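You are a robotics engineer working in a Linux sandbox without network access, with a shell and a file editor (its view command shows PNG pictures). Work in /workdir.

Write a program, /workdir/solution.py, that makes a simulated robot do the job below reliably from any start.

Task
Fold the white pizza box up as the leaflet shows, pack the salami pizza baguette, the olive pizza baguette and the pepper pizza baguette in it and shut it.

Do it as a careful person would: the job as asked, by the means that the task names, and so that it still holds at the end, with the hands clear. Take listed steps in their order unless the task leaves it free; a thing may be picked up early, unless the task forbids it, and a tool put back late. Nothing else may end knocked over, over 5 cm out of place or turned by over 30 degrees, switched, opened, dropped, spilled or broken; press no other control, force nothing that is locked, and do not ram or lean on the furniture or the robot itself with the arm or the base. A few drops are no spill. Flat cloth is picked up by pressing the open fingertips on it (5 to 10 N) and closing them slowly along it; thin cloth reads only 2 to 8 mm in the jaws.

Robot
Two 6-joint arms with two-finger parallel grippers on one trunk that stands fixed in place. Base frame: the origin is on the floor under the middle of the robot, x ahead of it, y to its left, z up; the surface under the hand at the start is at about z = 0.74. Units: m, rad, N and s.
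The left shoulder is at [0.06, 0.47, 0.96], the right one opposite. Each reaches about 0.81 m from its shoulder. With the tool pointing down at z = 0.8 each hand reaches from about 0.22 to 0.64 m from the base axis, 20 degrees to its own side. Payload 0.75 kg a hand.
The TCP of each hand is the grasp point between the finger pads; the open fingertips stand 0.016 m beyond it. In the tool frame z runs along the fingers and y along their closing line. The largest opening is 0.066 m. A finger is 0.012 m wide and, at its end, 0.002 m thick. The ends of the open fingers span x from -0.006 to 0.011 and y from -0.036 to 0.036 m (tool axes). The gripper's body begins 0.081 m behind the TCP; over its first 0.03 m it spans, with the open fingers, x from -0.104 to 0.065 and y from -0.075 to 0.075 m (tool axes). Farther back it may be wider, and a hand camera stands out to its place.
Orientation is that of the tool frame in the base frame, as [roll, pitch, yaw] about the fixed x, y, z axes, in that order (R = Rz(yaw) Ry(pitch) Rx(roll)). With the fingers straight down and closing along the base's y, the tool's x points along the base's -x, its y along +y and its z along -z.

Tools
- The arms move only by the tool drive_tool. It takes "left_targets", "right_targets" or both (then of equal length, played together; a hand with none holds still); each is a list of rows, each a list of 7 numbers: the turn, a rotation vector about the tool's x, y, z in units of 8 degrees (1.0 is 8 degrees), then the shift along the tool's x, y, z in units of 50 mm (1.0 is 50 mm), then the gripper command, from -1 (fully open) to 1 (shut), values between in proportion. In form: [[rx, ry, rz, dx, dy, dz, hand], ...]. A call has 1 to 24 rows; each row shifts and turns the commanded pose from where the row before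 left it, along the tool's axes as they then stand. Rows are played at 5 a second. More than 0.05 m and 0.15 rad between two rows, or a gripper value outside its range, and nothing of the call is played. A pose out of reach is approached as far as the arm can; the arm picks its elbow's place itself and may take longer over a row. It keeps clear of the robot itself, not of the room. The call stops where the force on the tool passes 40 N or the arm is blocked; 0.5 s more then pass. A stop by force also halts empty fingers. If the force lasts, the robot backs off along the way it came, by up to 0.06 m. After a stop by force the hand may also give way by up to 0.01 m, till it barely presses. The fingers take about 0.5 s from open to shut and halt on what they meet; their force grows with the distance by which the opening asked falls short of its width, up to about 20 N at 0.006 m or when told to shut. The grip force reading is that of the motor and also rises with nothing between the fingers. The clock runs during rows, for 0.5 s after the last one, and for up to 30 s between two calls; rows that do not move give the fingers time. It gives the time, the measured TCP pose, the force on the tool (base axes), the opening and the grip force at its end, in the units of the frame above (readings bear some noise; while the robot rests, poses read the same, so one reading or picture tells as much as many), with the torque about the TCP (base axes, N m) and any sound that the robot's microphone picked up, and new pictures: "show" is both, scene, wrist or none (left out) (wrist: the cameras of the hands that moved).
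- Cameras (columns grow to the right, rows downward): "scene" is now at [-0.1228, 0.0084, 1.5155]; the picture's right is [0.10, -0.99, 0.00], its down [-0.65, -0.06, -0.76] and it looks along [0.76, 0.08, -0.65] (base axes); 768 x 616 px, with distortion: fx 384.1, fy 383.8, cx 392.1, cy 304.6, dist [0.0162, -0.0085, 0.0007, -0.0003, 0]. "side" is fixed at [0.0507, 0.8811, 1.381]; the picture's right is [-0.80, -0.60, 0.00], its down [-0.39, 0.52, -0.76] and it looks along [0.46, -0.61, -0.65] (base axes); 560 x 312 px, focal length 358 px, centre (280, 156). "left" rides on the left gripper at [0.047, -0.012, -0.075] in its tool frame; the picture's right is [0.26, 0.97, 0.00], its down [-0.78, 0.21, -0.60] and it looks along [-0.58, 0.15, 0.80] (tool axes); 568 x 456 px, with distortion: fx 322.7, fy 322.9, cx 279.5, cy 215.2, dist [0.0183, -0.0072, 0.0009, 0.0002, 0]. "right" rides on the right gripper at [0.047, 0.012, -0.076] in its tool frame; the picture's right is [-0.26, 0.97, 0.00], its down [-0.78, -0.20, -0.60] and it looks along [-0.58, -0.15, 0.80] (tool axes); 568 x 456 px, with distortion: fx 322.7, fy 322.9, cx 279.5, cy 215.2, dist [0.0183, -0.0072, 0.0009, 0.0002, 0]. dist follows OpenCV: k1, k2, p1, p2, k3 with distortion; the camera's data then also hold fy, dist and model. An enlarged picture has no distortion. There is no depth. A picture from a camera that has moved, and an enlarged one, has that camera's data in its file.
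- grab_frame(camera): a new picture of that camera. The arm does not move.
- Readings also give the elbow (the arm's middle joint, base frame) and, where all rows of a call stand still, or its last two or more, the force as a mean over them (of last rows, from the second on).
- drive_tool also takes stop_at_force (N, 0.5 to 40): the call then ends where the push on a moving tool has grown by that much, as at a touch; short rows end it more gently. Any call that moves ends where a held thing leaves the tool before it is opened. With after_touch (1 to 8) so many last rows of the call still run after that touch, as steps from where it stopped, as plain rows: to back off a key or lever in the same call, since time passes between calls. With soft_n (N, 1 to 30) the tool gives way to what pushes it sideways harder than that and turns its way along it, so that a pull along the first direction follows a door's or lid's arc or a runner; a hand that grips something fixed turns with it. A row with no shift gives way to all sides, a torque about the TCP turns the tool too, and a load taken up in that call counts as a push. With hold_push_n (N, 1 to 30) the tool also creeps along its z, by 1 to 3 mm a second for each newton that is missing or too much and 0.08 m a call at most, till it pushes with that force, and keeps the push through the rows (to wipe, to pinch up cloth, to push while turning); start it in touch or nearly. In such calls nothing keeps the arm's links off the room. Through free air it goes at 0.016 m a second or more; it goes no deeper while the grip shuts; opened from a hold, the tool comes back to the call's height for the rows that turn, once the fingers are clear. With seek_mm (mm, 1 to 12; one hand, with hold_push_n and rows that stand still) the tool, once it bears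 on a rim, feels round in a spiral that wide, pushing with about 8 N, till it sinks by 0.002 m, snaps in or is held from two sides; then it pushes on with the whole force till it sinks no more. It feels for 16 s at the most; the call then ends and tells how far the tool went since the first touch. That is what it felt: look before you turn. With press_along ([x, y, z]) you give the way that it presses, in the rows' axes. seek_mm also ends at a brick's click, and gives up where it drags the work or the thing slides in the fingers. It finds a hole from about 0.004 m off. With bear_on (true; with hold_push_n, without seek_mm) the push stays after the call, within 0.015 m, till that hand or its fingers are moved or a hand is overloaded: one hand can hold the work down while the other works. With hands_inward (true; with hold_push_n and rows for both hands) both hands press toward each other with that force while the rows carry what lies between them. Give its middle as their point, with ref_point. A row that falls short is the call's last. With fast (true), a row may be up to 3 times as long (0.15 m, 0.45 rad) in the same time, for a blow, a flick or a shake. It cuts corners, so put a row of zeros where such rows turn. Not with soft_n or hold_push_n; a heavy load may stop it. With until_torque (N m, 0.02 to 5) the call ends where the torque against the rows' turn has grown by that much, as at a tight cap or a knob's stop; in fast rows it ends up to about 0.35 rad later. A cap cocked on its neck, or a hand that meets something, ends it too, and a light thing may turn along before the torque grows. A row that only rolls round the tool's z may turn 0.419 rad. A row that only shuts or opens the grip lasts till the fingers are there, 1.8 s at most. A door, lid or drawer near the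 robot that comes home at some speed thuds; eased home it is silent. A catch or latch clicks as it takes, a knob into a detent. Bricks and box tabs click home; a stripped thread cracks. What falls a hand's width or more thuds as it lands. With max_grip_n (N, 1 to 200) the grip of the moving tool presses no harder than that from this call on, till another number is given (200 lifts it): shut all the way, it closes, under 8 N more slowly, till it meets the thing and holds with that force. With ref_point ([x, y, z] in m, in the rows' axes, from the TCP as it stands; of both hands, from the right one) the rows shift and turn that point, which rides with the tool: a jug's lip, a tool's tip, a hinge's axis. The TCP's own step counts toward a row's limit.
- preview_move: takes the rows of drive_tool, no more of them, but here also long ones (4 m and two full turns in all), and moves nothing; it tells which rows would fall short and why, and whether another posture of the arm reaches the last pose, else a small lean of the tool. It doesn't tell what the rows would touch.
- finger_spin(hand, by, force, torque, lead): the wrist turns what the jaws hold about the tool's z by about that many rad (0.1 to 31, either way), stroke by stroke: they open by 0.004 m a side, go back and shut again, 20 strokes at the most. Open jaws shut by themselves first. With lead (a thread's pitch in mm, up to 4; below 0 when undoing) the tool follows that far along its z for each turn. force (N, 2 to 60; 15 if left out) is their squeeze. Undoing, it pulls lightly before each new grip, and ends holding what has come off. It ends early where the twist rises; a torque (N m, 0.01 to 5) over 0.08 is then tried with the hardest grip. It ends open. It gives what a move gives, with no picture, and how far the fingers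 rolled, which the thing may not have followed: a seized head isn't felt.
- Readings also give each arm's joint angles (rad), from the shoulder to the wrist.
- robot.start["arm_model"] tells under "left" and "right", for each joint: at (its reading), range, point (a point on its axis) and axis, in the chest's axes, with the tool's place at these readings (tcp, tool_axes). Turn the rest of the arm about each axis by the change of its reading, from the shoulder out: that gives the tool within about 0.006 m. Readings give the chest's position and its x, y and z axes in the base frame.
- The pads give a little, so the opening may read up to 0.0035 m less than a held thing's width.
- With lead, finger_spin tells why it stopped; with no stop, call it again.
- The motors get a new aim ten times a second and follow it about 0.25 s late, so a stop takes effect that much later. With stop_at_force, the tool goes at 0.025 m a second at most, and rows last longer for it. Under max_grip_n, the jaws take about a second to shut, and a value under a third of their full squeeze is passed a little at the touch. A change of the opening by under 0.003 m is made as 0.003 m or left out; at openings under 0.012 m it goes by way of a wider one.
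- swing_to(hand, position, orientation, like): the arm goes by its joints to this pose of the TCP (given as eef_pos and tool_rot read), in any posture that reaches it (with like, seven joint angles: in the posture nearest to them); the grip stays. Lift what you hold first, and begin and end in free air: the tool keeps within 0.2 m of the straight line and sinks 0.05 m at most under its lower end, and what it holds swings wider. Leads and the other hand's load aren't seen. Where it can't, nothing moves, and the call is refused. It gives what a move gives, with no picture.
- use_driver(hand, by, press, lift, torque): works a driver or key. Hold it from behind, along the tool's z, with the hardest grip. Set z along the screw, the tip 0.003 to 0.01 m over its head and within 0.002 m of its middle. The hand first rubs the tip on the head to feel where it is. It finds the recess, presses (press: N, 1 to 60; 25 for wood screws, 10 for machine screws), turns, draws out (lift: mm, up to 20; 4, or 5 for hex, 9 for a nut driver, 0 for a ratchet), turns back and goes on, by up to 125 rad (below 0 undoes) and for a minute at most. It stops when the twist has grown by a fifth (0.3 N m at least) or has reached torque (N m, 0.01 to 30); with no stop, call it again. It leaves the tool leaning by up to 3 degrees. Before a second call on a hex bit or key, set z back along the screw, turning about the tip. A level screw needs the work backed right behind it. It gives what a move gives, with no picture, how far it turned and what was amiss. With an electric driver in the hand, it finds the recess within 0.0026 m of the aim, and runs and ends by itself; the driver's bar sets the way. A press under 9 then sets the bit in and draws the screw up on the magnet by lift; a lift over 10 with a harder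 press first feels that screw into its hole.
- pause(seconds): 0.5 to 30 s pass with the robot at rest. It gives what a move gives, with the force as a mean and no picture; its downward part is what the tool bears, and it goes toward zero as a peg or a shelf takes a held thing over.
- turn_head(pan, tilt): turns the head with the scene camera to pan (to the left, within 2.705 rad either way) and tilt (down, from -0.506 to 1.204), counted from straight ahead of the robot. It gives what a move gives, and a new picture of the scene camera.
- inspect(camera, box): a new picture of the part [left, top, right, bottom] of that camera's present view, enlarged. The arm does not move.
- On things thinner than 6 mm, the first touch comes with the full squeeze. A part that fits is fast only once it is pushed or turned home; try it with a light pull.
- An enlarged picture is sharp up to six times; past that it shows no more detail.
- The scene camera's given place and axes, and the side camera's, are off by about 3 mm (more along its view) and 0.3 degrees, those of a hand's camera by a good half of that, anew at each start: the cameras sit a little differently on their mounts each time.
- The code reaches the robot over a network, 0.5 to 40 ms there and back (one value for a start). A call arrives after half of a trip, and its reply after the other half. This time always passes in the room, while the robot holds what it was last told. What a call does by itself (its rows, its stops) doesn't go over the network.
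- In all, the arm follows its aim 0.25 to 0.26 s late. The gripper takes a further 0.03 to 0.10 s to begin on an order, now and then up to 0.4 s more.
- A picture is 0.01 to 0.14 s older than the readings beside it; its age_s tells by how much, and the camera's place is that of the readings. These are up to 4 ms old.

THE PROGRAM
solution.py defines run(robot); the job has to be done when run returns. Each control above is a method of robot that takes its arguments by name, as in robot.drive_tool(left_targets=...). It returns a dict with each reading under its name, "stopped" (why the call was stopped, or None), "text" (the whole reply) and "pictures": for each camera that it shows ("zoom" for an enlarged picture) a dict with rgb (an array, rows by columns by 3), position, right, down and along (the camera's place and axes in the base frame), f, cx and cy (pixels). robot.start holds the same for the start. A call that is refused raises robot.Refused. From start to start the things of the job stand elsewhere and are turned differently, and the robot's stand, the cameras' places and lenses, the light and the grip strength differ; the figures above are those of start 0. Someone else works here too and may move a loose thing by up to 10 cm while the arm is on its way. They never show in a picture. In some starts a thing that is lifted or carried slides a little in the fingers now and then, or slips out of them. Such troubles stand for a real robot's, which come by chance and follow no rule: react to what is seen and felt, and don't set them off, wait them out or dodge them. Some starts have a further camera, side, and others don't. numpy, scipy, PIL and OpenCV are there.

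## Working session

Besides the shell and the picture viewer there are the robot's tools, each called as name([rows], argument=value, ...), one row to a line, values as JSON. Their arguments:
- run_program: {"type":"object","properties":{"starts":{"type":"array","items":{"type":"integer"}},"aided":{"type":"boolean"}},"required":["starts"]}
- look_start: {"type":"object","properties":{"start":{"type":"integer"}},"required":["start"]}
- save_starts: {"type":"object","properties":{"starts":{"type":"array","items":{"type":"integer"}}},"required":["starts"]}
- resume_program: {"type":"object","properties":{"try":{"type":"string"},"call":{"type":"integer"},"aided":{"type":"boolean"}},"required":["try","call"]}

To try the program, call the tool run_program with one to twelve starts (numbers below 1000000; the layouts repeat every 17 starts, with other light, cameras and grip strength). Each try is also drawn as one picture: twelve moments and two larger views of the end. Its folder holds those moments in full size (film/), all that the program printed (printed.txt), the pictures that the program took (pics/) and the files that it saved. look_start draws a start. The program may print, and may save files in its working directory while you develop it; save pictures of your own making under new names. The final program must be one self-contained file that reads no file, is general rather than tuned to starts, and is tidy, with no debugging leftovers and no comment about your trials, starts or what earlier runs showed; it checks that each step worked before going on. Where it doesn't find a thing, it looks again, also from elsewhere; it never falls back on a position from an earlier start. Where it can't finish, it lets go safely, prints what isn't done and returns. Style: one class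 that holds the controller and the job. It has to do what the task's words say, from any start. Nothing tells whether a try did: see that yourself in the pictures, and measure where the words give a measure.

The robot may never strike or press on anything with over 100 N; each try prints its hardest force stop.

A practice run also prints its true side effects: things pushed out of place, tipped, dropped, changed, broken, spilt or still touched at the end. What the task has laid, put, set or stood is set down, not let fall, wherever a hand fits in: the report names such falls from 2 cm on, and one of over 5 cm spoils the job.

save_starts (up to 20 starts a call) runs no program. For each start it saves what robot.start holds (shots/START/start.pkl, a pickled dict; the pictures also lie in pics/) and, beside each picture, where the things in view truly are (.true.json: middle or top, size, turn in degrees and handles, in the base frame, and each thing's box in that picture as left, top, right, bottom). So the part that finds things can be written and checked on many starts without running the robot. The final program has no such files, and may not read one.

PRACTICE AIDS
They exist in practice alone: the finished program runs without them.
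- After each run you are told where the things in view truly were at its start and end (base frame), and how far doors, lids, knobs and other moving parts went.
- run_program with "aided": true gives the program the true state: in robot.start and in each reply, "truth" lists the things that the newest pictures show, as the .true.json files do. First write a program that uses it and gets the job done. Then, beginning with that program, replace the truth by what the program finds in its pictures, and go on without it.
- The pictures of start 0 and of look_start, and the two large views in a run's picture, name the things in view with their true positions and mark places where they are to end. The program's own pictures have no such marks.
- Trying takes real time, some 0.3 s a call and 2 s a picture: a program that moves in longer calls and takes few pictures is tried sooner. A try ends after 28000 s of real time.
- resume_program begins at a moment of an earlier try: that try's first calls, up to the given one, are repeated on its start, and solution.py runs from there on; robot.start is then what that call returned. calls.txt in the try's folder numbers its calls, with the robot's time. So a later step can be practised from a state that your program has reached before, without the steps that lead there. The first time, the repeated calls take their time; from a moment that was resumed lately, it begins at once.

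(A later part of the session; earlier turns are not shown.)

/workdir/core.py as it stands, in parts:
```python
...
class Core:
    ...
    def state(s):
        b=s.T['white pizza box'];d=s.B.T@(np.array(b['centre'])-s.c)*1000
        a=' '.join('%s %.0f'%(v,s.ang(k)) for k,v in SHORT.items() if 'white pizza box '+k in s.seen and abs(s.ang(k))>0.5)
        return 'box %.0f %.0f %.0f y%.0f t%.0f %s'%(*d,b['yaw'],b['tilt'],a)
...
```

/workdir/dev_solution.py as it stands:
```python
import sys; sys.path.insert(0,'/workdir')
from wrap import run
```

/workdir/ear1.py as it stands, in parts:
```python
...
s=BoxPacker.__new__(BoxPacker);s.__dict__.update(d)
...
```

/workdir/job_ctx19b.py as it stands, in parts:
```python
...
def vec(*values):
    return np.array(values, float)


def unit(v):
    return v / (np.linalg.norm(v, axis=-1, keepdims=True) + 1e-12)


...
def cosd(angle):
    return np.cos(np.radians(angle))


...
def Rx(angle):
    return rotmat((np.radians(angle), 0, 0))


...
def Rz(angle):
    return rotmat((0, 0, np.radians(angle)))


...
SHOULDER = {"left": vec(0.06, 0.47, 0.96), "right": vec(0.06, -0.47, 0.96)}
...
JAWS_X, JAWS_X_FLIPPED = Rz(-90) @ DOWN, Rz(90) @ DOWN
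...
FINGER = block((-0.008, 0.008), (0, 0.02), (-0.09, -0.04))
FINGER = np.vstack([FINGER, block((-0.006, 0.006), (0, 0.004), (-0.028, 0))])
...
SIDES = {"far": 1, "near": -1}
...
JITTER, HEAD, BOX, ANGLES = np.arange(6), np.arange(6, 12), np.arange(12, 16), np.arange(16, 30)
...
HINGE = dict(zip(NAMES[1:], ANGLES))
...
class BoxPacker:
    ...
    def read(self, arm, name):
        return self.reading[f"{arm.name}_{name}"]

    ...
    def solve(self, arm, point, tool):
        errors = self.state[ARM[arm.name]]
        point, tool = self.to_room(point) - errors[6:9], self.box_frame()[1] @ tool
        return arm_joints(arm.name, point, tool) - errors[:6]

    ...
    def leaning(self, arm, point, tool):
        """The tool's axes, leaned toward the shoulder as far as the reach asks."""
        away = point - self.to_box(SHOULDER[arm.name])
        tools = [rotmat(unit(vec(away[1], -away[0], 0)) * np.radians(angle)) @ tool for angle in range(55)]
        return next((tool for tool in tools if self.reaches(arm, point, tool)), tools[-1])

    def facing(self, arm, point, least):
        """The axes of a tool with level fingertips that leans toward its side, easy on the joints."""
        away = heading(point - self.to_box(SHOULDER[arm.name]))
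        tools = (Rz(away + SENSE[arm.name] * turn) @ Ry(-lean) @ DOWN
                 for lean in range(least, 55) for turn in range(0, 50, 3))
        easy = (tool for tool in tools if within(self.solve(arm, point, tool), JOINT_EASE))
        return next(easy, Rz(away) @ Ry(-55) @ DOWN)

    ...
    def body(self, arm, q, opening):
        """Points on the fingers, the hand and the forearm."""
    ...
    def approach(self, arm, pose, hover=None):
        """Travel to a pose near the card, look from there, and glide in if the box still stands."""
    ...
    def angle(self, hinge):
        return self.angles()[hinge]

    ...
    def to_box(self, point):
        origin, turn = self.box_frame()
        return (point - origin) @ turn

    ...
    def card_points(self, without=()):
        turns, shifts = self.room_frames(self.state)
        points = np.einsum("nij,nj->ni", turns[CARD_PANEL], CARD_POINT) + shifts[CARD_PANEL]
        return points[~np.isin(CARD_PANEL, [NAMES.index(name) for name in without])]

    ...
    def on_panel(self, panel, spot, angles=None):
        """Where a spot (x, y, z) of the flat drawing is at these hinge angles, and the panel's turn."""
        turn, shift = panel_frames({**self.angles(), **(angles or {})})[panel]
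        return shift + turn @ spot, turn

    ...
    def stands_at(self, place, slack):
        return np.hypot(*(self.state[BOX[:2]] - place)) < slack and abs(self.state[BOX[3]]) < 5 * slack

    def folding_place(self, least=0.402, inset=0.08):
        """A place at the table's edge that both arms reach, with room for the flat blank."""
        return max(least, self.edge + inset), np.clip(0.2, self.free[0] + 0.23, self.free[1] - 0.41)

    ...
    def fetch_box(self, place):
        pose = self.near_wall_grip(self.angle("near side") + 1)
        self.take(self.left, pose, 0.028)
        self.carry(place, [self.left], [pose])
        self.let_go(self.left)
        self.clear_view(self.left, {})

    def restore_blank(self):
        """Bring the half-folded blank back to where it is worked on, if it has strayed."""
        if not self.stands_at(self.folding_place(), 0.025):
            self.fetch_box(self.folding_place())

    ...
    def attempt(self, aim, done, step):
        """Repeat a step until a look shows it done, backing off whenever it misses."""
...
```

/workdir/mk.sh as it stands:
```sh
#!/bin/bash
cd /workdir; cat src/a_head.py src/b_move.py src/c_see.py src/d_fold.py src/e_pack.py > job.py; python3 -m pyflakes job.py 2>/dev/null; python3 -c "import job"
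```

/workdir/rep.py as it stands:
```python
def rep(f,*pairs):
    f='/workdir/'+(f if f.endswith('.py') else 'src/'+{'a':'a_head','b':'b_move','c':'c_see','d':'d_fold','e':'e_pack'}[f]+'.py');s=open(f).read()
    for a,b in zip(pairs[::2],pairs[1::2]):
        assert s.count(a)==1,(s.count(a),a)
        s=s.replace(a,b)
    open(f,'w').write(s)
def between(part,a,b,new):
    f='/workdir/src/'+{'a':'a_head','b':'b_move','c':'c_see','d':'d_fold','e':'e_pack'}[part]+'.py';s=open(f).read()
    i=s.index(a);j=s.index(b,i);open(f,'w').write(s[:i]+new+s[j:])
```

```bash
cd /workdir && cat > ear2.py <<'E'
from ear1 import *
arm=s.left;ear='far front ear';sense=1
def clear(place,roll,base=27,ys=-0.1433,margin=.02):
    s.state[BOX[:2]]=place;s.state[BOX[3]]=0
    point = vec(0, -0.19, 0.011);s.right.aim=s.solve(s.right,point,s.facing(s.right,point,36));s.right.opening=.04
    other=cKDTree(s.body(s.right,s.right.aim,.04))
    def pose(angle, lift=0.0, off=0.009):
        point = s.on_panel(ear, vec(sense * 0.156, ys, -off), {ear: angle})[0]
        point[2] = 0.05 + lift
        farthest = point + margin * unit(point - s.to_box(SHOULDER[arm.name]))
        tool = s.leaning(arm, farthest, Rx(-base) @ JAWS_X_FLIPPED@Rz(roll))
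        return point + 0.02 * tool[:, 2], tool, 0.0
    out=[];fo=[];oo=[];q6=[];ln=[]
    for a,off in [(-5,.018),(-5,.009),(10,.009),(30,.009),(60,.009),(90,.009),(133,.009)]:
        s.state[HINGE[ear]]=np.radians(a)
        p,t,_=pose(a,0,off);q=s.solve(arm,p,t);b=s.body(arm,q,0);nf=2*len(FINGER)
        # dense card top edges
        c=s.card_points();tr=cKDTree(c)
        out.append(tr.query(b[nf:])[0].min());fo.append(tr.query(b[:nf])[0].min());oo.append(other.query(b)[0].min());q6.append(np.degrees(q[5]));ln.append(np.degrees(np.arccos(-t[2,2])))
    return 'roll %4d body %s finger %s other %.0f q6 %.0f..%.0f lean %.0f'%(roll,np.array(out)*1000,np.array(fo)*1000,min(oo)*1000,min(q6),max(q6),ln[0])
if __name__=='__main__':
  for place in [(.409,.09),(.402,.13),(.402,.2)]:
    print(place)
    for roll in range(-255,76,15): print('  ',clear(place,roll))
E
python3 ear2.py
```

```text
0.2900000000000001 (np.float64(-0.19656084225307838), np.float64(0.49792091030163804)) (0.402, np.float64(0.08792091030163807)) [404.  90. 740.  -6.]
(0.409, 0.09)
   roll -255 body [ 2.  4.  3. 15. 29. 37. 37.] finger [11.  4.  2.  3.  3.  4.  5.] other 26 q6 -19..15 lean 51
   roll -240 body [10. 10.  7. 11. 28. 37. 37.] finger [11.  4.  4.  3.  2.  4.  6.] other 27 q6 -34..0 lean 51
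   roll -225 body [18. 19. 19. 21. 26. 34. 34.] finger [11.  4.  4.  3.  2.  4.  6.] other 21 q6 -49..-14 lean 51
   roll -210 body [ 9. 19. 27. 31. 35. 38. 40.] finger [8. 3. 4. 3. 2. 3. 4.] other 22 q6 -64..-29 lean 51
   roll -195 body [ 2.  7. 17. 32. 43. 47. 48.] finger [7. 4. 3. 3. 2. 2. 4.] other 32 q6 -79..-44 lean 51
   roll -180 body [ 4.  4.  5. 18. 37. 48. 44.] finger [4. 5. 3. 3. 2. 3. 5.] other 23 q6 -91..-58 lean 50
   roll -165 body [ 4.  3.  5. 15. 27. 37. 34.] finger [2. 5. 5. 2. 2. 3. 5.] other 8 q6 -106..-73 lean 50
   roll -150 body [12. 12.  8. 11. 25. 33. 32.] finger [1. 4. 5. 3. 3. 3. 5.] other 6 q6 -121..-88 lean 50
   roll -135 body [ 4. 12. 19. 18. 23. 31. 29.] finger [3. 3. 5. 5. 3. 2. 4.] other 5 q6 -137..-104 lean 50
   roll -120 body [ 3.  1. 10. 24. 30. 32. 33.] finger [2. 3. 2. 4. 3. 2. 4.] other 12 q6 -152..-119 lean 50
   roll -105 body [ 2.  7.  5. 13. 30. 39. 39.] finger [7. 4. 4. 3. 5. 4. 5.] other 30 q6 -167..-134 lean 50
   roll  -90 body [ 5.  2.  8. 17. 28. 34. 34.] finger [10.  3.  3.  3.  5.  5.  5.] other 18 q6 -182..-149 lean 50
   roll  -75 body [ 3.  6.  7. 17. 30. 37. 37.] finger [11.  4.  2.  3.  3.  4.  5.] other 25 q6 -181..171 lean 50
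   roll  -60 body [ 7.  7.  5. 14. 30. 38. 37.] finger [11.  4.  4.  3.  2.  4.  6.] other 26 q6 -182..176 lean 50
   roll  -45 body [15. 18. 17. 19. 26. 34. 33.] finger [11.  4.  4.  3.  2.  4.  6.] other 21 q6 132..166 lean 50
   roll  -30 body [ 3. 10. 21. 29. 34. 37. 38.] finger [9. 3. 4. 3. 2. 3. 4.] other 23 q6 117..151 lean 50
   roll  -15 body [ 5.  2.  3. 18. 39. 45. 46.] finger [8. 4. 3. 3. 2. 2. 4.] other 34 q6 103..136 lean 50
   roll    0 body [ 3.  5.  2.  4. 16. 29. 27.] finger [4. 6. 3. 3. 2. 3. 5.] other 51 q6 88..121 lean 50
   roll   15 body [ 9.  5.  3.  2. 16. 26. 26.] finger [2. 5. 5. 2. 2. 3. 5.] other 41 q6 70..106 lean 51
   roll   30 body [ 9. 17. 18. 16. 15. 25. 25.] finger [1. 4. 5. 3. 3. 3. 5.] other 39 q6 55..91 lean 51
   roll   45 body [ 3.  9. 18. 31. 33. 36. 37.] finger [3. 3. 5. 5. 3. 2. 4.] other 34 q6 40..76 lean 51
   roll   60 body [ 4.  2.  7. 21. 41. 48. 49.] finger [3. 3. 2. 4. 3. 2. 4.] other 38 q6 25..61 lean 51
   roll   75 body [ 4.  4.  2. 11. 27. 39. 36.] finger [6. 4. 4. 3. 5. 4. 5.] other 33 q6 11..46 lean 51
(0.402, 0.13)
   roll -255 body [14. 16. 22. 31. 36. 38. 37.] finger [12.  3.  4.  5.  4.  4.  5.] other 18 q6 3..13 lean 36
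   roll -240 body [29. 26. 22. 27. 35. 38. 37.] finger [12.  4.  4.  4.  3.  4.  6.] other 22 q6 -12..-2 lean 36
   roll -225 body [31. 37. 35. 34. 33. 35. 34.] finger [12.  5.  5.  4.  3.  4.  6.] other 20 q6 -27..-17 lean 36
   roll -210 body [19. 27. 37. 43. 41. 39. 40.] finger [12.  6.  6.  4.  3.  3.  4.] other 14 q6 -42..-32 lean 36
   roll -195 body [14. 17. 25. 38. 48. 47. 48.] finger [13.  6.  5.  4.  3.  2.  4.] other 21 q6 -57..-47 lean 36
   roll -180 body [13. 15. 20. 27. 40. 48. 44.] finger [10.  6.  5.  5.  3.  3.  5.] other 24 q6 -72..-62 lean 36
   roll -165 body [15. 15. 19. 26. 31. 37. 34.] finger [7. 4. 6. 4. 3. 3. 5.] other 7 q6 -87..-77 lean 36
   roll -150 body [28. 25. 21. 23. 30. 33. 32.] finger [8. 3. 4. 5. 3. 3. 5.] other 2 q6 -102..-92 lean 36
   roll -135 body [17. 27. 31. 29. 28. 31. 29.] finger [8. 3. 4. 6. 4. 2. 4.] other 3 q6 -117..-107 lean 36
   roll -120 body [17. 17. 22. 34. 34. 32. 33.] finger [7. 4. 5. 5. 4. 2. 4.] other 4 q6 -131..-122 lean 36
   roll -105 body [18. 22. 23. 27. 36. 39. 39.] finger [9. 4. 5. 5. 5. 4. 5.] other 22 q6 -146..-137 lean 36
   roll  -90 body [17. 21. 27. 32. 34. 34. 34.] finger [12.  4.  5.  4.  5.  5.  5.] other 17 q6 -161..-152 lean 36
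   roll  -75 body [13. 18. 24. 31. 36. 37. 37.] finger [12.  3.  4.  5.  4.  4.  5.] other 18 q6 -176..-167 lean 36
   roll  -60 body [26. 23. 22. 28. 35. 38. 37.] finger [12.  4.  4.  4.  3.  4.  6.] other 22 q6 -183..174 lean 36
   roll  -45 body [29. 35. 34. 33. 32. 34. 33.] finger [12.  5.  5.  4.  3.  4.  6.] other 20 q6 154..163 lean 36
   roll  -30 body [13. 22. 33. 42. 40. 37. 38.] finger [13.  6.  6.  5.  3.  3.  4.] other 16 q6 139..148 lean 36
   roll  -15 body [ 4.  8. 11. 27. 43. 45. 46.] finger [13.  6.  5.  4.  3.  2.  4.] other 24 q6 124..133 lean 36
   roll    0 body [ 3.  7. 12. 19. 25. 29. 27.] finger [10.  6.  5.  5.  3.  3.  5.] other 41 q6 107..117 lean 36
   roll   15 body [23. 19. 13. 19. 25. 26. 26.] finger [7. 4. 6. 4. 3. 3. 5.] other 41 q6 92..102 lean 36
   roll   30 body [26. 33. 34. 30. 25. 25. 25.] finger [8. 3. 4. 5. 3. 3. 5.] other 34 q6 77..87 lean 36
   roll   45 body [15. 23. 32. 42. 40. 36. 37.] finger [8. 3. 4. 6. 4. 2. 4.] other 32 q6 62..72 lean 36
   roll   60 body [14. 16. 20. 32. 45. 48. 49.] finger [7. 4. 5. 5. 4. 2. 4.] other 30 q6 48..57 lean 36
   roll   75 body [18. 20. 23. 27. 33. 39. 36.] finger [9. 4. 5. 5. 5. 4. 5.] other 36 q6 33..43 lean 36
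(0.402, 0.2)
   roll -255 body [32. 31. 33. 34. 36. 38. 37.] finger [11.  3.  4.  5.  4.  4.  5.] other 18 q6 -7..5 lean 27
   roll -240 body [43. 37. 33. 31. 35. 38. 37.] finger [11.  3.  4.  5.  3.  4.  6.] other 22 q6 -22..-10 lean 27
   roll -225 body [42. 46. 43. 37. 33. 35. 34.] finger [12.  3.  5.  5.  3.  4.  6.] other 20 q6 -37..-25 lean 27
   roll -210 body [33. 36. 42. 46. 41. 39. 40.] finger [12.  4.  6.  5.  3.  3.  4.] other 14 q6 -52..-40 lean 27
   roll -195 body [29. 29. 32. 40. 48. 47. 48.] finger [14.  6.  6.  5.  3.  2.  4.] other 19 q6 -67..-55 lean 27
   roll -180 body [28. 28. 28. 30. 40. 48. 44.] finger [14.  6.  6.  5.  3.  3.  5.] other 24 q6 -82..-70 lean 27
   roll -165 body [29. 26. 26. 28. 31. 37. 34.] finger [12.  4.  6.  5.  3.  3.  5.] other 6 q6 -97..-85 lean 27
   roll -150 body [40. 34. 28. 26. 30. 33. 32.] finger [11.  3.  4.  5.  3.  3.  5.] other 3 q6 -112..-100 lean 27
   roll -135 body [34. 37. 37. 32. 28. 31. 29.] finger [11.  3.  4.  5.  4.  2.  4.] other 4 q6 -127..-115 lean 27
   roll -120 body [33. 31. 32. 37. 34. 32. 33.] finger [11.  3.  4.  5.  4.  2.  4.] other 3 q6 -143..-130 lean 27
   roll -105 body [35. 34. 33. 31. 36. 39. 39.] finger [12.  3.  5.  5.  5.  4.  5.] other 17 q6 -158..-145 lean 27
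   roll  -90 body [34. 34. 34. 34. 34. 34. 34.] finger [12.  3.  5.  5.  5.  5.  5.] other 17 q6 -173..-160 lean 27
   roll  -75 body [31. 31. 32. 34. 36. 37. 37.] finger [11.  3.  4.  5.  4.  4.  5.] other 18 q6 -179..177 lean 27
   roll  -60 body [40. 35. 31. 31. 35. 38. 37.] finger [11.  3.  4.  5.  3.  4.  6.] other 23 q6 157..170 lean 27
   roll  -45 body [43. 45. 41. 35. 32. 34. 33.] finger [12.  3.  5.  5.  3.  4.  6.] other 20 q6 142..154 lean 27
   roll  -30 body [28. 33. 39. 44. 40. 37. 38.] finger [12.  4.  6.  5.  3.  3.  4.] other 17 q6 127..139 lean 27
   roll  -15 body [24. 23. 23. 29. 43. 45. 46.] finger [14.  6.  6.  5.  3.  2.  4.] other 22 q6 112..124 lean 27
   roll    0 body [23. 23. 23. 23. 25. 29. 27.] finger [14.  6.  6.  5.  3.  3.  5.] other 37 q6 97..109 lean 27
   roll   15 body [35. 29. 24. 23. 25. 26. 26.] finger [12.  4.  6.  5.  3.  3.  5.] other 41 q6 82..95 lean 27
   roll   30 body [41. 44. 42. 33. 25. 25. 25.] finger [11.  3.  4.  5.  3.  3.  5.] other 34 q6 67..80 lean 27
   roll   45 body [32. 35. 39. 45. 40. 36. 37.] finger [11.  3.  4.  5.  4.  2.  4.] other 32 q6 52..65 lean 27
   roll   60 body [33. 31. 30. 35. 45. 48. 49.] finger [11.  3.  4.  5.  4.  2.  4.] other 31 q6 37..50 lean 27
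   roll   75 body [35. 34. 32. 31. 33. 39. 36.] finger [12.  3.  5.  5.  5.  4.  5.] other 35 q6 22..35 lean 27
```

```bash
cd /workdir && python3 - <<'E'
from rep import rep
rep('d','''        """Sweep an ear in with the shut fingers, as the wrist can't turn that far here."""
        arm, ear, sense = self.left, f"{side} front ear", SIDES[side]

        def pose(angle, lift=0.0, off=0.009):
            point = self.on_panel(ear, vec(sense * 0.156, -0.1433, -off), {ear: angle})[0]
            point[2] = 0.05 + lift
            farthest = point + 0.02 * unit(point - self.to_box(SHOULDER[arm.name]))
            tool = self.leaning(arm, farthest, Rx(-27) @ JAWS_X_FLIPPED)
            return point + 0.02 * tool[:, 2], tool, 0.0

        start = self.angle(ear)
        self.approach(arm''','''        """Sweep an ear in with the shut fingers, as the wrist can't turn that far here.
        A hand that leans far is rolled, so that its body passes beside the wall."""
        arm, ear, sense = self.left, f"{side} front ear", SIDES[side]
        start, roll = self.angle(ear), 0

        def pose(angle, lift=0.0, off=0.009):
            point = self.on_panel(ear, vec(sense * 0.156, -0.1433, -off), {ear: angle})[0]
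            point[2] = 0.05 + lift
            farthest = point + 0.02 * unit(point - self.to_box(SHOULDER[arm.name]))
            tool = self.leaning(arm, farthest, Rx(-27) @ JAWS_X_FLIPPED @ Rz(roll))
            return point + 0.02 * tool[:, 2], tool, 0.0

        if pose(start, 0, 0.018)[1][2, 2] > -cosd(32):
            roll = -45
        self.approach(arm''')
E
./mk.sh; python3 dry2.py 2>&1 | cut -c1-420; python3 - <<'E'
import sys; sys.argv=['x']
exec(open('/workdir/ear2.py').read().split("if __name__")[0])
for place in [(.402,.15),(.402,.14),(.402,.11),(.415,.075),(.432,.2),(.432,.18),(.432,.12)]:
    print(place)
    for roll in (0,-40,-45,-50): print('  ',clear(place,roll))
E
```

```text
The box is folded, packed and shut.
The box is folded, packed and shut.
The box is folded, packed and shut.
The box is folded, packed and shut.
The box is folded, packed and shut.
The box is folded, packed and shut.
The box is folded, packed and shut.
The box is folded, packed and shut.
The box is folded, packed and shut.
L0 rows 3490 [432. 232.] [432. 190.] [442. 127.] [442. 170.] [427. 266.] tray r [-117.  140.] l0 l0 l26 tray r [ 117. -140.] [442. 170.] [477. 170.] 
   drag r room -35; lift_off r room -15; shut_lid hands 12; push_lid hands 14
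L1 rows 3274 [402. 297.] [402. 207.] [410. 192.] [410. 192.] [378. 231.] tray r [-26.  40.] l0 l10 l26 tray r [ 26. -40.] [418. 192.] 
   tip_blank r room -2; roll_wall l jump -22; fold_front_ear hands 18; fold_wing l q2 -0; lower_lid r room 9; shut_lid hands 12; push_lid hands 14
L2 rows 3319 [402. 244.] [402. 190.] [410. 139.] [410. 170.] [378. 218.] tray r [-86.  80.] l26 l10 l0 tray r [ 86. -80.] [418. 170.] 
   tip_blank r room -2; roll_wall l jump -22; fold_wing l q2 -1; drag r room -13; lift_off r room 7; lower_lid r room 9; shut_lid hands 12; push_lid hands 14
L3 rows 3366 [402. 200.] [402. 190.] [410.  65.] [410. 170.] [378.  94.] tray r [-135.   30.] l26 r18 r26 tray r [135. -30.] [418. 140.] 
   roll_wall l jump -22; fold_wing l q2 -1; shut_lid hands 12; push_lid hands 14
L4 rows 3357 [402. 224.] [402. 190.] [410. 119.] [410. 170.] [378. 228.] tray r [-95. 110.] l0 l10 l26 tray r [  95. -110.] [418. 170.] 
   tip_blank r room -2; roll_wall l jump -22; fold_wing l q2 -1; drag r room -13; lift_off r room 7; shut_lid hands 12; push_lid hands 14
L5 rows 3390 [402. 210.] [402. 190.] [410. 105.] [410. 170.] [378. 244.] tray r [-129.  140.] l0 l10 l26 tray r [ 129. -140.] [418. 170.] 
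   tip_blank r room -2; roll_wall l jump -22; fold_wing l q2 -1; drag r room -19; lift_off r room 1; shut_lid hands 12; push_lid hands 14
L6 rows 3414 [402. 217.] [402. 190.] [410. 112.] [410. 170.] [378. 201.] tray r [-118.   90.] l0 l10 l26 tray r [118. -90.] [418. 170.] 
   survey/travel l q2 -0; tip_blank r room -2; roll_wall l jump -22; fold_wing l q2 -1; drag r room -13; lift_off r room 7; shut_lid hands 12; push_lid hands 14
L7 rows 3413 [425. 284.] [425. 194.] [435. 179.] [435. 179.] [420. 268.] tray r [-102.   90.] l0 l0 l26 tray r [102. -90.] [435. 179.] [470. 179.] 
   fold_front_ear hands 16; drag r room -22; lift_off r room -6; lower_lid r room 9; shut_lid hands 12; push_lid hands 14
L8 rows 3414 [402. 206.] [402. 190.] [410. 101.] [410. 170.] [378. 210.] tray r [-98. 110.] l0 l10 l26 tray r [  98. -110.] [418. 170.] 
   tip_blank r room -2; roll_wall l jump -22; raise_front/carry r jump -28; fold_wing l q2 -1; drag r room -13; lift_off r room 7; shut_lid hands 12; push_lid hands 14
L9 rows 3368 [402. 220.] [402. 190.] [410. 115.] [410. 170.] [378. 194.] tray r [-84.  80.] l26 l10 l0 tray r [ 84. -80.] [418. 170.] 
   tip_blank r room -2; roll_wall l jump -22; fold_wing l q2 -1; drag r room -8; lift_off r room 7; shut_lid hands 12; push_lid hands 14
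L10 rows 3228 [402. 334.] [402. 244.] [410. 229.] [410. 229.] [378. 258.] tray r [-31.  30.] l26 l10 l0 tray r [ 31. -30.] [418. 229.] 
   tip_blank r room -2; roll_wall l jump -23; fold_front_ear hands 20; fold_wing l q2 2; descend l room 9; grasp_baguette l room 9; lower_lid r room 9; shut_lid hands 12; push_lid hands 14
L11 rows 3348 [402. 211.] [402. 190.] [410. 106.] [410. 170.] [378. 215.] tray r [-105.  110.] l26 l10 l0 tray r [ 105. -110.] [418. 170.] 
   tip_blank r room -2; roll_wall l jump -22; fold_wing l q2 -1; drag r room -13; lift_off r room 7; shut_lid hands 12; push_lid hands 14
L12 rows 3298 [402.  95.] [375.  95.] [410. -70.] [410. 170.] [378. -71.] r0 r0 r0 [418.   5.] 
   tuck_front/travel hands 19; tuck_front hands 18; fold_wing l q2 -1; shut_lid hands 12; push_lid hands 14
L13 rows 3370 [430. 272.] [430. 190.] [440. 167.] [440. 170.] [425. 246.] tray r [-69.  80.] l0 l10 l26 tray r [ 69. -80.] [475. 170.] 
   fold_front_ear hands 14; drag r room -19; lift_off r room 1; lower_lid r room 9; shut_lid hands 12; push_lid hands 14
L14 rows 3170 [402. 178.] [402. 178.] [410.  13.] [410. 170.] [378.  12.] r18 r0 r26 [418.  88.] 
   fold_wing l q2 -1; shut_lid hands 12; push_lid hands 14
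L15 rows 3355 [402. 265.] [402. 190.] [410. 160.] [410. 170.] [378. 249.] tray r [-127.   90.] l0 l10 l26 tray r [127. -90.] [418. 170.] 
   tip_blank r room -2; roll_wall l jump -22; fold_wing l q2 -1; drag r room -24; lift_off r room -6; lower_lid r room 9; shut_lid hands 12; push_lid hands 14
L16 rows 3254 [402. 200.] [402. 190.] [410.  57.] [410. 170.] [378.  56.] tray r [-16.   0.] r26 r10 r26 [418. 132.] 
   roll_wall l jump -22; fold_wing l q2 -1; shut_lid hands 12; push_lid hands 14
0.2900000000000001 (np.float64(-0.19656084225307838), np.float64(0.49792091030163804)) (0.402, np.float64(0.08792091030163807)) [404.  90. 740.  -6.]
(0.402, 0.15)
   roll    0 body [10. 14. 20. 23. 25. 29. 27.] finger [12.  6.  6.  5.  3.  3.  5.] other 37 q6 105..116 lean 32
   roll  -40 body [30. 38. 41. 39. 33. 34. 33.] finger [13.  4.  6.  5.  3.  4.  5.] other 18 q6 145..156 lean 32
   roll  -45 body [34. 41. 39. 35. 32. 34. 33.] finger [13.  4.  5.  5.  3.  4.  6.] other 20 q6 150..161 lean 32
   roll  -50 body [38. 38. 36. 32. 33. 36. 35.] finger [12.  4.  5.  5.  3.  4.  6.] other 22 q6 155..166 lean 32
(0.402, 0.14)
   roll    0 body [ 6. 11. 17. 23. 25. 29. 27.] finger [11.  6.  5.  5.  3.  3.  5.] other 38 q6 107..118 lean 34
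   roll  -40 body [27. 35. 39. 39. 33. 34. 33.] finger [13.  5.  6.  5.  3.  4.  5.] other 18 q6 147..158 lean 34
   roll  -45 body [32. 38. 36. 35. 32. 34. 33.] finger [13.  4.  5.  5.  3.  4.  6.] other 20 q6 152..163 lean 34
   roll  -50 body [36. 36. 33. 32. 33. 36. 35.] finger [12.  4.  5.  5.  3.  4.  6.] other 22 q6 157..168 lean 34
(0.402, 0.11)
   roll    0 body [ 4.  3.  3. 12. 25. 29. 27.] finger [8. 6. 4. 4. 3. 3. 5.] other 43 q6 103..121 lean 41
   roll  -40 body [18. 27. 31. 31. 33. 34. 33.] finger [12.  6.  5.  4.  3.  4.  5.] other 18 q6 143..161 lean 41
   roll  -45 body [22. 29. 28. 27. 32. 34. 33.] finger [12.  6.  5.  4.  3.  4.  6.] other 20 q6 148..166 lean 41
   roll  -50 body [26. 26. 24. 23. 33. 36. 35.] finger [12.  5.  5.  3.  3.  4.  6.] other 22 q6 153..171 lean 41
(0.415, 0.075)
   roll    0 body [ 1.  1.  4.  4. 11. 25. 27.] finger [2. 3. 3. 3. 2. 3. 5.] other 50 q6 2..119 lean 75
   roll  -40 body [ 1.  2. 10. 14. 20. 30. 33.] finger [2. 2. 3. 2. 2. 4. 5.] other 26 q6 44..160 lean 75
   roll  -45 body [ 3.  1.  6. 11. 19. 31. 33.] finger [1. 2. 3. 2. 2. 4. 6.] other 25 q6 49..165 lean 75
   roll  -50 body [ 2.  4.  5.  6. 21. 33. 35.] finger [1. 3. 3. 2. 1. 4. 6.] other 26 q6 54..170 lean 75
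(0.432, 0.2)
   roll    0 body [14. 18. 23. 23. 25. 29. 27.] finger [13.  6.  6.  5.  3.  3.  5.] other 38 q6 99..111 lean 30
   roll  -40 body [33. 40. 44. 39. 33. 34. 33.] finger [13.  4.  5.  5.  3.  4.  5.] other 18 q6 139..151 lean 30
   roll  -45 body [37. 42. 41. 35. 32. 34. 33.] finger [12.  4.  5.  5.  3.  4.  6.] other 21 q6 144..156 lean 30
   roll  -50 body [41. 40. 38. 32. 33. 36. 35.] finger [12.  4.  5.  5.  3.  4.  6.] other 22 q6 149..161 lean 30
(0.432, 0.18)
   roll    0 body [ 7. 11. 17. 23. 25. 29. 27.] finger [11.  6.  5.  5.  3.  3.  5.] other 38 q6 102..113 lean 34
   roll  -40 body [28. 36. 40. 39. 33. 34. 33.] finger [13.  5.  6.  5.  3.  4.  5.] other 18 q6 142..153 lean 34
   roll  -45 body [32. 39. 37. 35. 32. 34. 33.] finger [13.  4.  5.  5.  3.  4.  6.] other 21 q6 147..158 lean 34
   roll  -50 body [36. 36. 33. 32. 33. 36. 35.] finger [12.  4.  5.  5.  3.  4.  6.] other 22 q6 152..163 lean 34
(0.432, 0.12)
   roll    0 body [ 2.  3.  2.  4. 19. 29. 27.] finger [4. 6. 3. 4. 2. 3. 5.] other 48 q6 86..116 lean 49
   roll  -40 body [11. 21. 24. 25. 28. 34. 33.] finger [11.  4.  4.  3.  3.  4.  5.] other 19 q6 129..156 lean 48
   roll  -45 body [16. 21. 21. 21. 27. 34. 33.] finger [11.  5.  4.  3.  2.  4.  6.] other 21 q6 134..162 lean 48
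   roll  -50 body [16. 17. 16. 16. 28. 36. 35.] finger [11.  5.  4.  3.  2.  4.  6.] other 24 q6 139..167 lean 48
```

```bash
cd /workdir && grep -n "folding_place\|restore_blank" job.py; sed -n 1152,1272p job.py
```

```text
972:    def folding_place(self, least=0.402, inset=0.08):
984:        x, y = self.folding_place(0.426, 0.133)
997:        self.restore_blank()
1034:            self.restore_blank()
1079:        if not self.stands_at(self.folding_place(), 0.01):
1080:            self.carry(self.folding_place(), [arm], [bent(80)])
1100:    def restore_blank(self):
1102:        if not self.stands_at(self.folding_place(), 0.025):
1103:            self.fetch_box(self.folding_place())
1142:        self.restore_blank()
1168:        y = self.folding_place()[1]
1169:        place = self.folding_place(0.375 + np.clip(y - 0.1, 0, 0.027))[0], np.clip(0.19, y - 0.09, y)
1173:            if not self.stands_at(self.folding_place(), 0.013):
1174:                self.carry(self.folding_place(), [left], [held])
    # ---- Steps 4 to 6: the front wall ----

    def front_fold(self):
        return self.angle("wall top") + self.angle("inner wall")

    def raise_front(self):
        """The right hand's fingers roll the front up and over. The left one holds the near wall and
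        leans it in, which keeps its ear below the fold."""
        left, right = self.arms
        rise, fold = self.angle("front wall"), self.front_fold()

        def pushing(rise, fold, out=0.092, off=0.005):
            point = self.on_panel("inner wall", vec(-0.07, -0.1065 - out, -off), front_angles(rise, fold))[0]
            point[2] = max(point[2], 0.008)
            return point, self.facing(right, point, 38), 0.0

        y = self.folding_place()[1]
        place = self.folding_place(0.375 + np.clip(y - 0.1, 0, 0.027))[0], np.clip(0.19, y - 0.09, y)
        held = self.near_wall_grip(self.angle("near side") + 1)
        self.take(left, held, 0.03)
        if rise < 20:
            if not self.stands_at(self.folding_place(), 0.013):
                self.carry(self.folding_place(), [left], [held])
            beside = moved(pushing(0, 0, 0.095), (0, -0.032, 0.008))
            self.approach(right, moved(beside, (0, 0, 0.018)), moved(beside, (0, 0, 0.06)))
            self.shift(left, (0.009, 0, 0.06), stride=0.01)
            self.follow(right, [beside, pushing(0, 0, 0.095)], stride=0.008)
        else:
            self.carry(place, [left], [held])
            self.approach(right, pushing(rise, fold, off=0.018))
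        held = moved(self.near_wall_grip(99), (0, 0, -0.002))
        self.follow(left, [held], stride=0.01)
        rises = steps(max(rise, 5), 90, 4)
        self.carry(place, self.arms, [held, [pushing(angle, fold) for angle in rises]], 1 - cosd(rises))
        self.follow(right, [pushing(90, angle, 0.083) for angle in (fold, *steps(fold, 120, 4))])
        point = self.hand(right)[0]
        away = heading(point - self.to_box(SHOULDER["right"]))
        self.follow(right, [(point, self.leaning(right, point, Rz(away + turn) @ Ry(-lean) @ DOWN), 0.0)
                            for turn, lean in ((0, 25), (-30, 45))])
        self.wait(30)
        self.let_go(left, 0.03, 0.07)
        squared = {f"{side} {part}": 90 for side in SIDES for part in ("side", "front ear")}
        self.expect({**front_angles(87, 115), **squared})
        self.unseen -= set(FRONT[1:])
        self.clear_view(left, {})
        if self.angle("front wall") < 75:
            raise RuntimeError("the front wall has fallen back")

    def lock_front(self):
        self.raise_front()
        self.tuck_front()

    def tuck_front(self):
        """The left hand straddles the front, squeezes the inner wall down and rocks it till the tabs click."""
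        (left, right), x = self.arms, 0.045
        pitch = next((pitch for pitch in range(0, 30, 3)
                      if self.reaches(left, vec(x, -0.108, 0.01), Rx(3) @ Ry(-pitch) @ DOWN)), 30)

        def pose(fold, lift=0.0, gap=0.004):
            point = self.on_panel("inner wall", vec(x, -0.2036, -0.0025), front_angles(90, fold))[0]
            return by_finger(1, point + (0, 0, lift), Rx(-3) @ Ry(-pitch) @ DOWN, point[1] + 0.108 + gap)

        self.approach(left, pose(105, 0.025, 0.011), pose(105, 0.06, 0.011))
        self.follow(left, [pose(105, 0, 0.011)] + [pose(fold) for fold in (110, 114, 118)], stride=0.008)
        aside = vec(-0.085, -0.125, 0.085), self.hand(right)[1], 0.006
        self.follow(right, [aside, self.backed(right, aside, 0.06)])
        self.heard = ""
        self.follow(left, [pose(fold, -0.003) for fold in steps(118, 136, 5)], may_stop=True)
        self.check_place(left, 0.018, "the fingers have landed on the front wall")
        self.wait(20)
        self.follow(left, [pose(fold, -0.004, 0.002) for fold in (*steps(136, 160, 5), 160, 160)], may_stop=True)
        self.wait(20)
        self.follow(left, [(*pose(fold, 0, 0)[:2], 0.0) for fold in (165, 170, 175, 180, 180, 180)]
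                    + [(*pose(180, lift, 0)[:2], 0.0) for lift in (0.002, 0.004, 0.006, 0.008, 0.008)],
                    may_stop=True)
        for swing in range(10, 19):
            for tool in (Rx(roll) @ Ry(-pitch) @ DOWN for roll in (-swing, 3)):
                point = by_finger(-1, vec(x, -0.108, 0.013), tool, self.width(left))[0]
                self.follow(left, [(point, tool, 0.0)] * 3, stride=0.002, may_stop=True)
            if self.heard.count("click") >= 2:
                break
        self.expect(front_angles(90, 180) if "click" in self.heard else front_angles(50, 115))
        self.follow(left, [(vec(x, -0.116, 0.018), Ry(-pitch) @ DOWN, OPEN)], stride=0.003, may_stop=True)
        self.let_go(left, OPEN, 0.07)
        self.park(left)
        self.clear_view(right, {})

    def front_is_locked(self):
        return self.angle("front wall") > 82 and self.front_fold() > 150

    # ---- Steps 7 and 8: the lid, its wings and its flap ----

    def holding_grip(self):
        return self.grip_on("near side", (-0.133, -0.045), 47, {"near side": 90})

    def can_hold(self, place):
        """Whether the right hand gets at the box in this place and stays clear of the platform."""
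        offset = vec(*(place - self.state[BOX[:2]]), 0) @ self.box_frame()[1] + HOLD_DOWN + (0, 0.008, 0)
        q = self.solve(self.right, *moved(self.holding_grip(), offset)[:2])
        return within(q, JOINT_RANGE) and arm_frames("right", q)[0][0] > PLATFORM_FRONT + HAND_ROOM

    def hold_box(self, place, slack=0.012):
        """Pinch the near wall with the right hand, bring the box to a place and hold it down."""
        arm = self.right
        if not self.holds(arm):
            if not self.can_hold(self.state[BOX[:2]]):
                self.fetch_box(self.lid_place())
            self.take(arm, self.holding_grip(), 0.027)
            self.shift(arm, HOLD_DOWN)
        self.look()
        if not self.stands_at(place, slack):
            self.shift(arm, -HOLD_DOWN)
            self.carry(place, [arm], [self.hand(arm)])
            self.shift(arm, HOLD_DOWN)
            self.look()

    def release_box(self):
        if self.holds(self.right):
            self.let_go(self.right, back=0.075)
            self.clear_view(self.right, {})
```

```bash
cd /workdir && python3 - <<'E'
from rep import rep
rep('d','''    # ---- Leaflet, step 2: the side walls ----
''','''    def nearer_place(self):
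        """The folding place, drawn toward the robot if it lies far from the left shoulder."""
        return self.folding_place(0.375 + np.clip(self.folding_place()[1] - 0.1, 0, 0.027))

    # ---- Leaflet, step 2: the side walls ----
''')
rep('d','''        self.restore_blank()
        wall, hinge''','''        self.restore_blank(self.folding_place())
        wall, hinge''')
rep('d','''            self.restore_blank()
            self.attempt(''','''            self.restore_blank(self.folding_place())
            self.attempt(''')
rep('d','''    def restore_blank(self):
        """Bring the half-folded blank back to where it is worked on, if it has strayed."""
        if not self.stands_at(self.folding_place(), 0.025):
            self.fetch_box(self.folding_place())
''','''    def restore_blank(self, place):
        """Bring the half-folded blank to where it is worked on, unless it is about there."""
        if not self.stands_at(place, 0.025):
            self.fetch_box(place)
''')
rep('d','''        self.restore_blank()
        point = vec(0, -0.19''','''        self.restore_blank(self.nearer_place())
        point = vec(0, -0.19''')
rep('d','''        y = self.folding_place()[1]
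        place = self.folding_place(0.375 + np.clip(y - 0.1, 0, 0.027))[0], np.clip(0.19, y - 0.09, y)
''','''        x, y = self.nearer_place()
        place = x, np.clip(0.19, y - 0.09, y)
''')
E
./mk.sh; diff job_ctx19b.py job.py; python3 dry2.py 12 14 16 0 7 13 2>&1 | cut -c1-420
```

```text
975a976,979
>     def nearer_place(self):
>         """The folding place, drawn toward the robot if it lies far from the left shoulder."""
>         return self.folding_place(0.375 + np.clip(self.folding_place()[1] - 0.1, 0, 0.027))
> 
997c1001
<         self.restore_blank()
---
>         self.restore_blank(self.folding_place())
1034c1038
<             self.restore_blank()
---
>             self.restore_blank(self.folding_place())
1100,1103c1104,1107
<     def restore_blank(self):
<         """Bring the half-folded blank back to where it is worked on, if it has strayed."""
<         if not self.stands_at(self.folding_place(), 0.025):
<             self.fetch_box(self.folding_place())
---
>     def restore_blank(self, place):
>         """Bring the half-folded blank to where it is worked on, unless it is about there."""
>         if not self.stands_at(place, 0.025):
>             self.fetch_box(place)
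1117c1121,1122
<         """Sweep an ear in with the shut fingers, as the wrist can't turn that far here."""
---
>         """Sweep an ear in with the shut fingers, as the wrist can't turn that far here.
>         A hand that leans far is rolled, so that its body passes beside the wall."""
1118a1124
>         start, roll = self.angle(ear), 0
1124c1130
<             tool = self.leaning(arm, farthest, Rx(-27) @ JAWS_X_FLIPPED)
---
>             tool = self.leaning(arm, farthest, Rx(-27) @ JAWS_X_FLIPPED @ Rz(roll))
1127c1133,1134
<         start = self.angle(ear)
---
>         if pose(start, 0, 0.018)[1][2, 2] > -cosd(32):
>             roll = -45
1139c1146
<         self.restore_blank()
---
>         self.restore_blank(self.nearer_place())
1165,1166c1172,1173
<         y = self.folding_place()[1]
<         place = self.folding_place(0.375 + np.clip(y - 0.1, 0, 0.027))[0], np.clip(0.19, y - 0.09, y)
---
>         x, y = self.nearer_place()
>         place = x, np.clip(0.19, y - 0.09, y)
The box is folded, packed and shut.
The box is folded, packed and shut.
The box is folded, packed and shut.
The box is folded, packed and shut.
The box is folded, packed and shut.
The box is folded, packed and shut.
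L12 rows 3393 [402.  95.] [375.  95.] [402.  95.] [375.  95.] [410. -70.] [410. 170.] [378. -71.] r0 r0 r0 [418.   5.] 
   fold_front_ear l q5 -1; tuck_front/travel hands 19; tuck_front hands 18; fold_wing l q2 -1; shut_lid hands 12; push_lid hands 14
L14 rows 3170 [402. 178.] [402. 178.] [410.  13.] [410. 170.] [378.  12.] r18 r0 r26 [418.  88.] 
   fold_wing l q2 -1; shut_lid hands 12; push_lid hands 14
L16 rows 3254 [402. 200.] [402. 190.] [410.  57.] [410. 170.] [378.  56.] tray r [-16.   0.] r26 r10 r26 [418. 132.] 
   roll_wall l jump -22; fold_wing l q2 -1; shut_lid hands 12; push_lid hands 14
L0 rows 3490 [432. 232.] [432. 190.] [442. 127.] [442. 170.] [427. 266.] tray r [-117.  140.] l0 l0 l26 tray r [ 117. -140.] [442. 170.] [477. 170.] 
   drag r room -35; lift_off r room -15; shut_lid hands 12; push_lid hands 14
L7 rows 3413 [425. 284.] [425. 194.] [435. 179.] [435. 179.] [420. 268.] tray r [-102.   90.] l0 l0 l26 tray r [102. -90.] [435. 179.] [470. 179.] 
   fold_front_ear hands 16; drag r room -22; lift_off r room -6; lower_lid r room 9; shut_lid hands 12; push_lid hands 14
L13 rows 3370 [430. 272.] [430. 190.] [440. 167.] [440. 170.] [425. 246.] tray r [-69.  80.] l0 l10 l26 tray r [ 69. -80.] [475. 170.] 
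   fold_front_ear hands 14; drag r room -19; lift_off r room 1; lower_lid r room 9; shut_lid hands 12; push_lid hands 14
```

```bash
cd /workdir && python3 - <<'E'
from rep import rep
rep('d','roll = -45','roll = -40')
E
./mk.sh; python3 dry2.py 12 | cut -c1-300; echo '{"oracle":false,"misses":6,"film":["fold_front_ear"]}' > dev.json; cp dev_solution.py solution.py
```

```text
The box is folded, packed and shut.
L12 rows 3391 [402.  95.] [375.  95.] [402.  95.] [375.  95.] [410. -70.] [410. 170.] [378. -71.] r0 r0 r0 [418.   5.] 
   fold_front_ear hands 19; tuck_front/travel hands 19; tuck_front hands 18; fold_wing l q2 -1; shut_lid hands 12; push_lid hands 14
```

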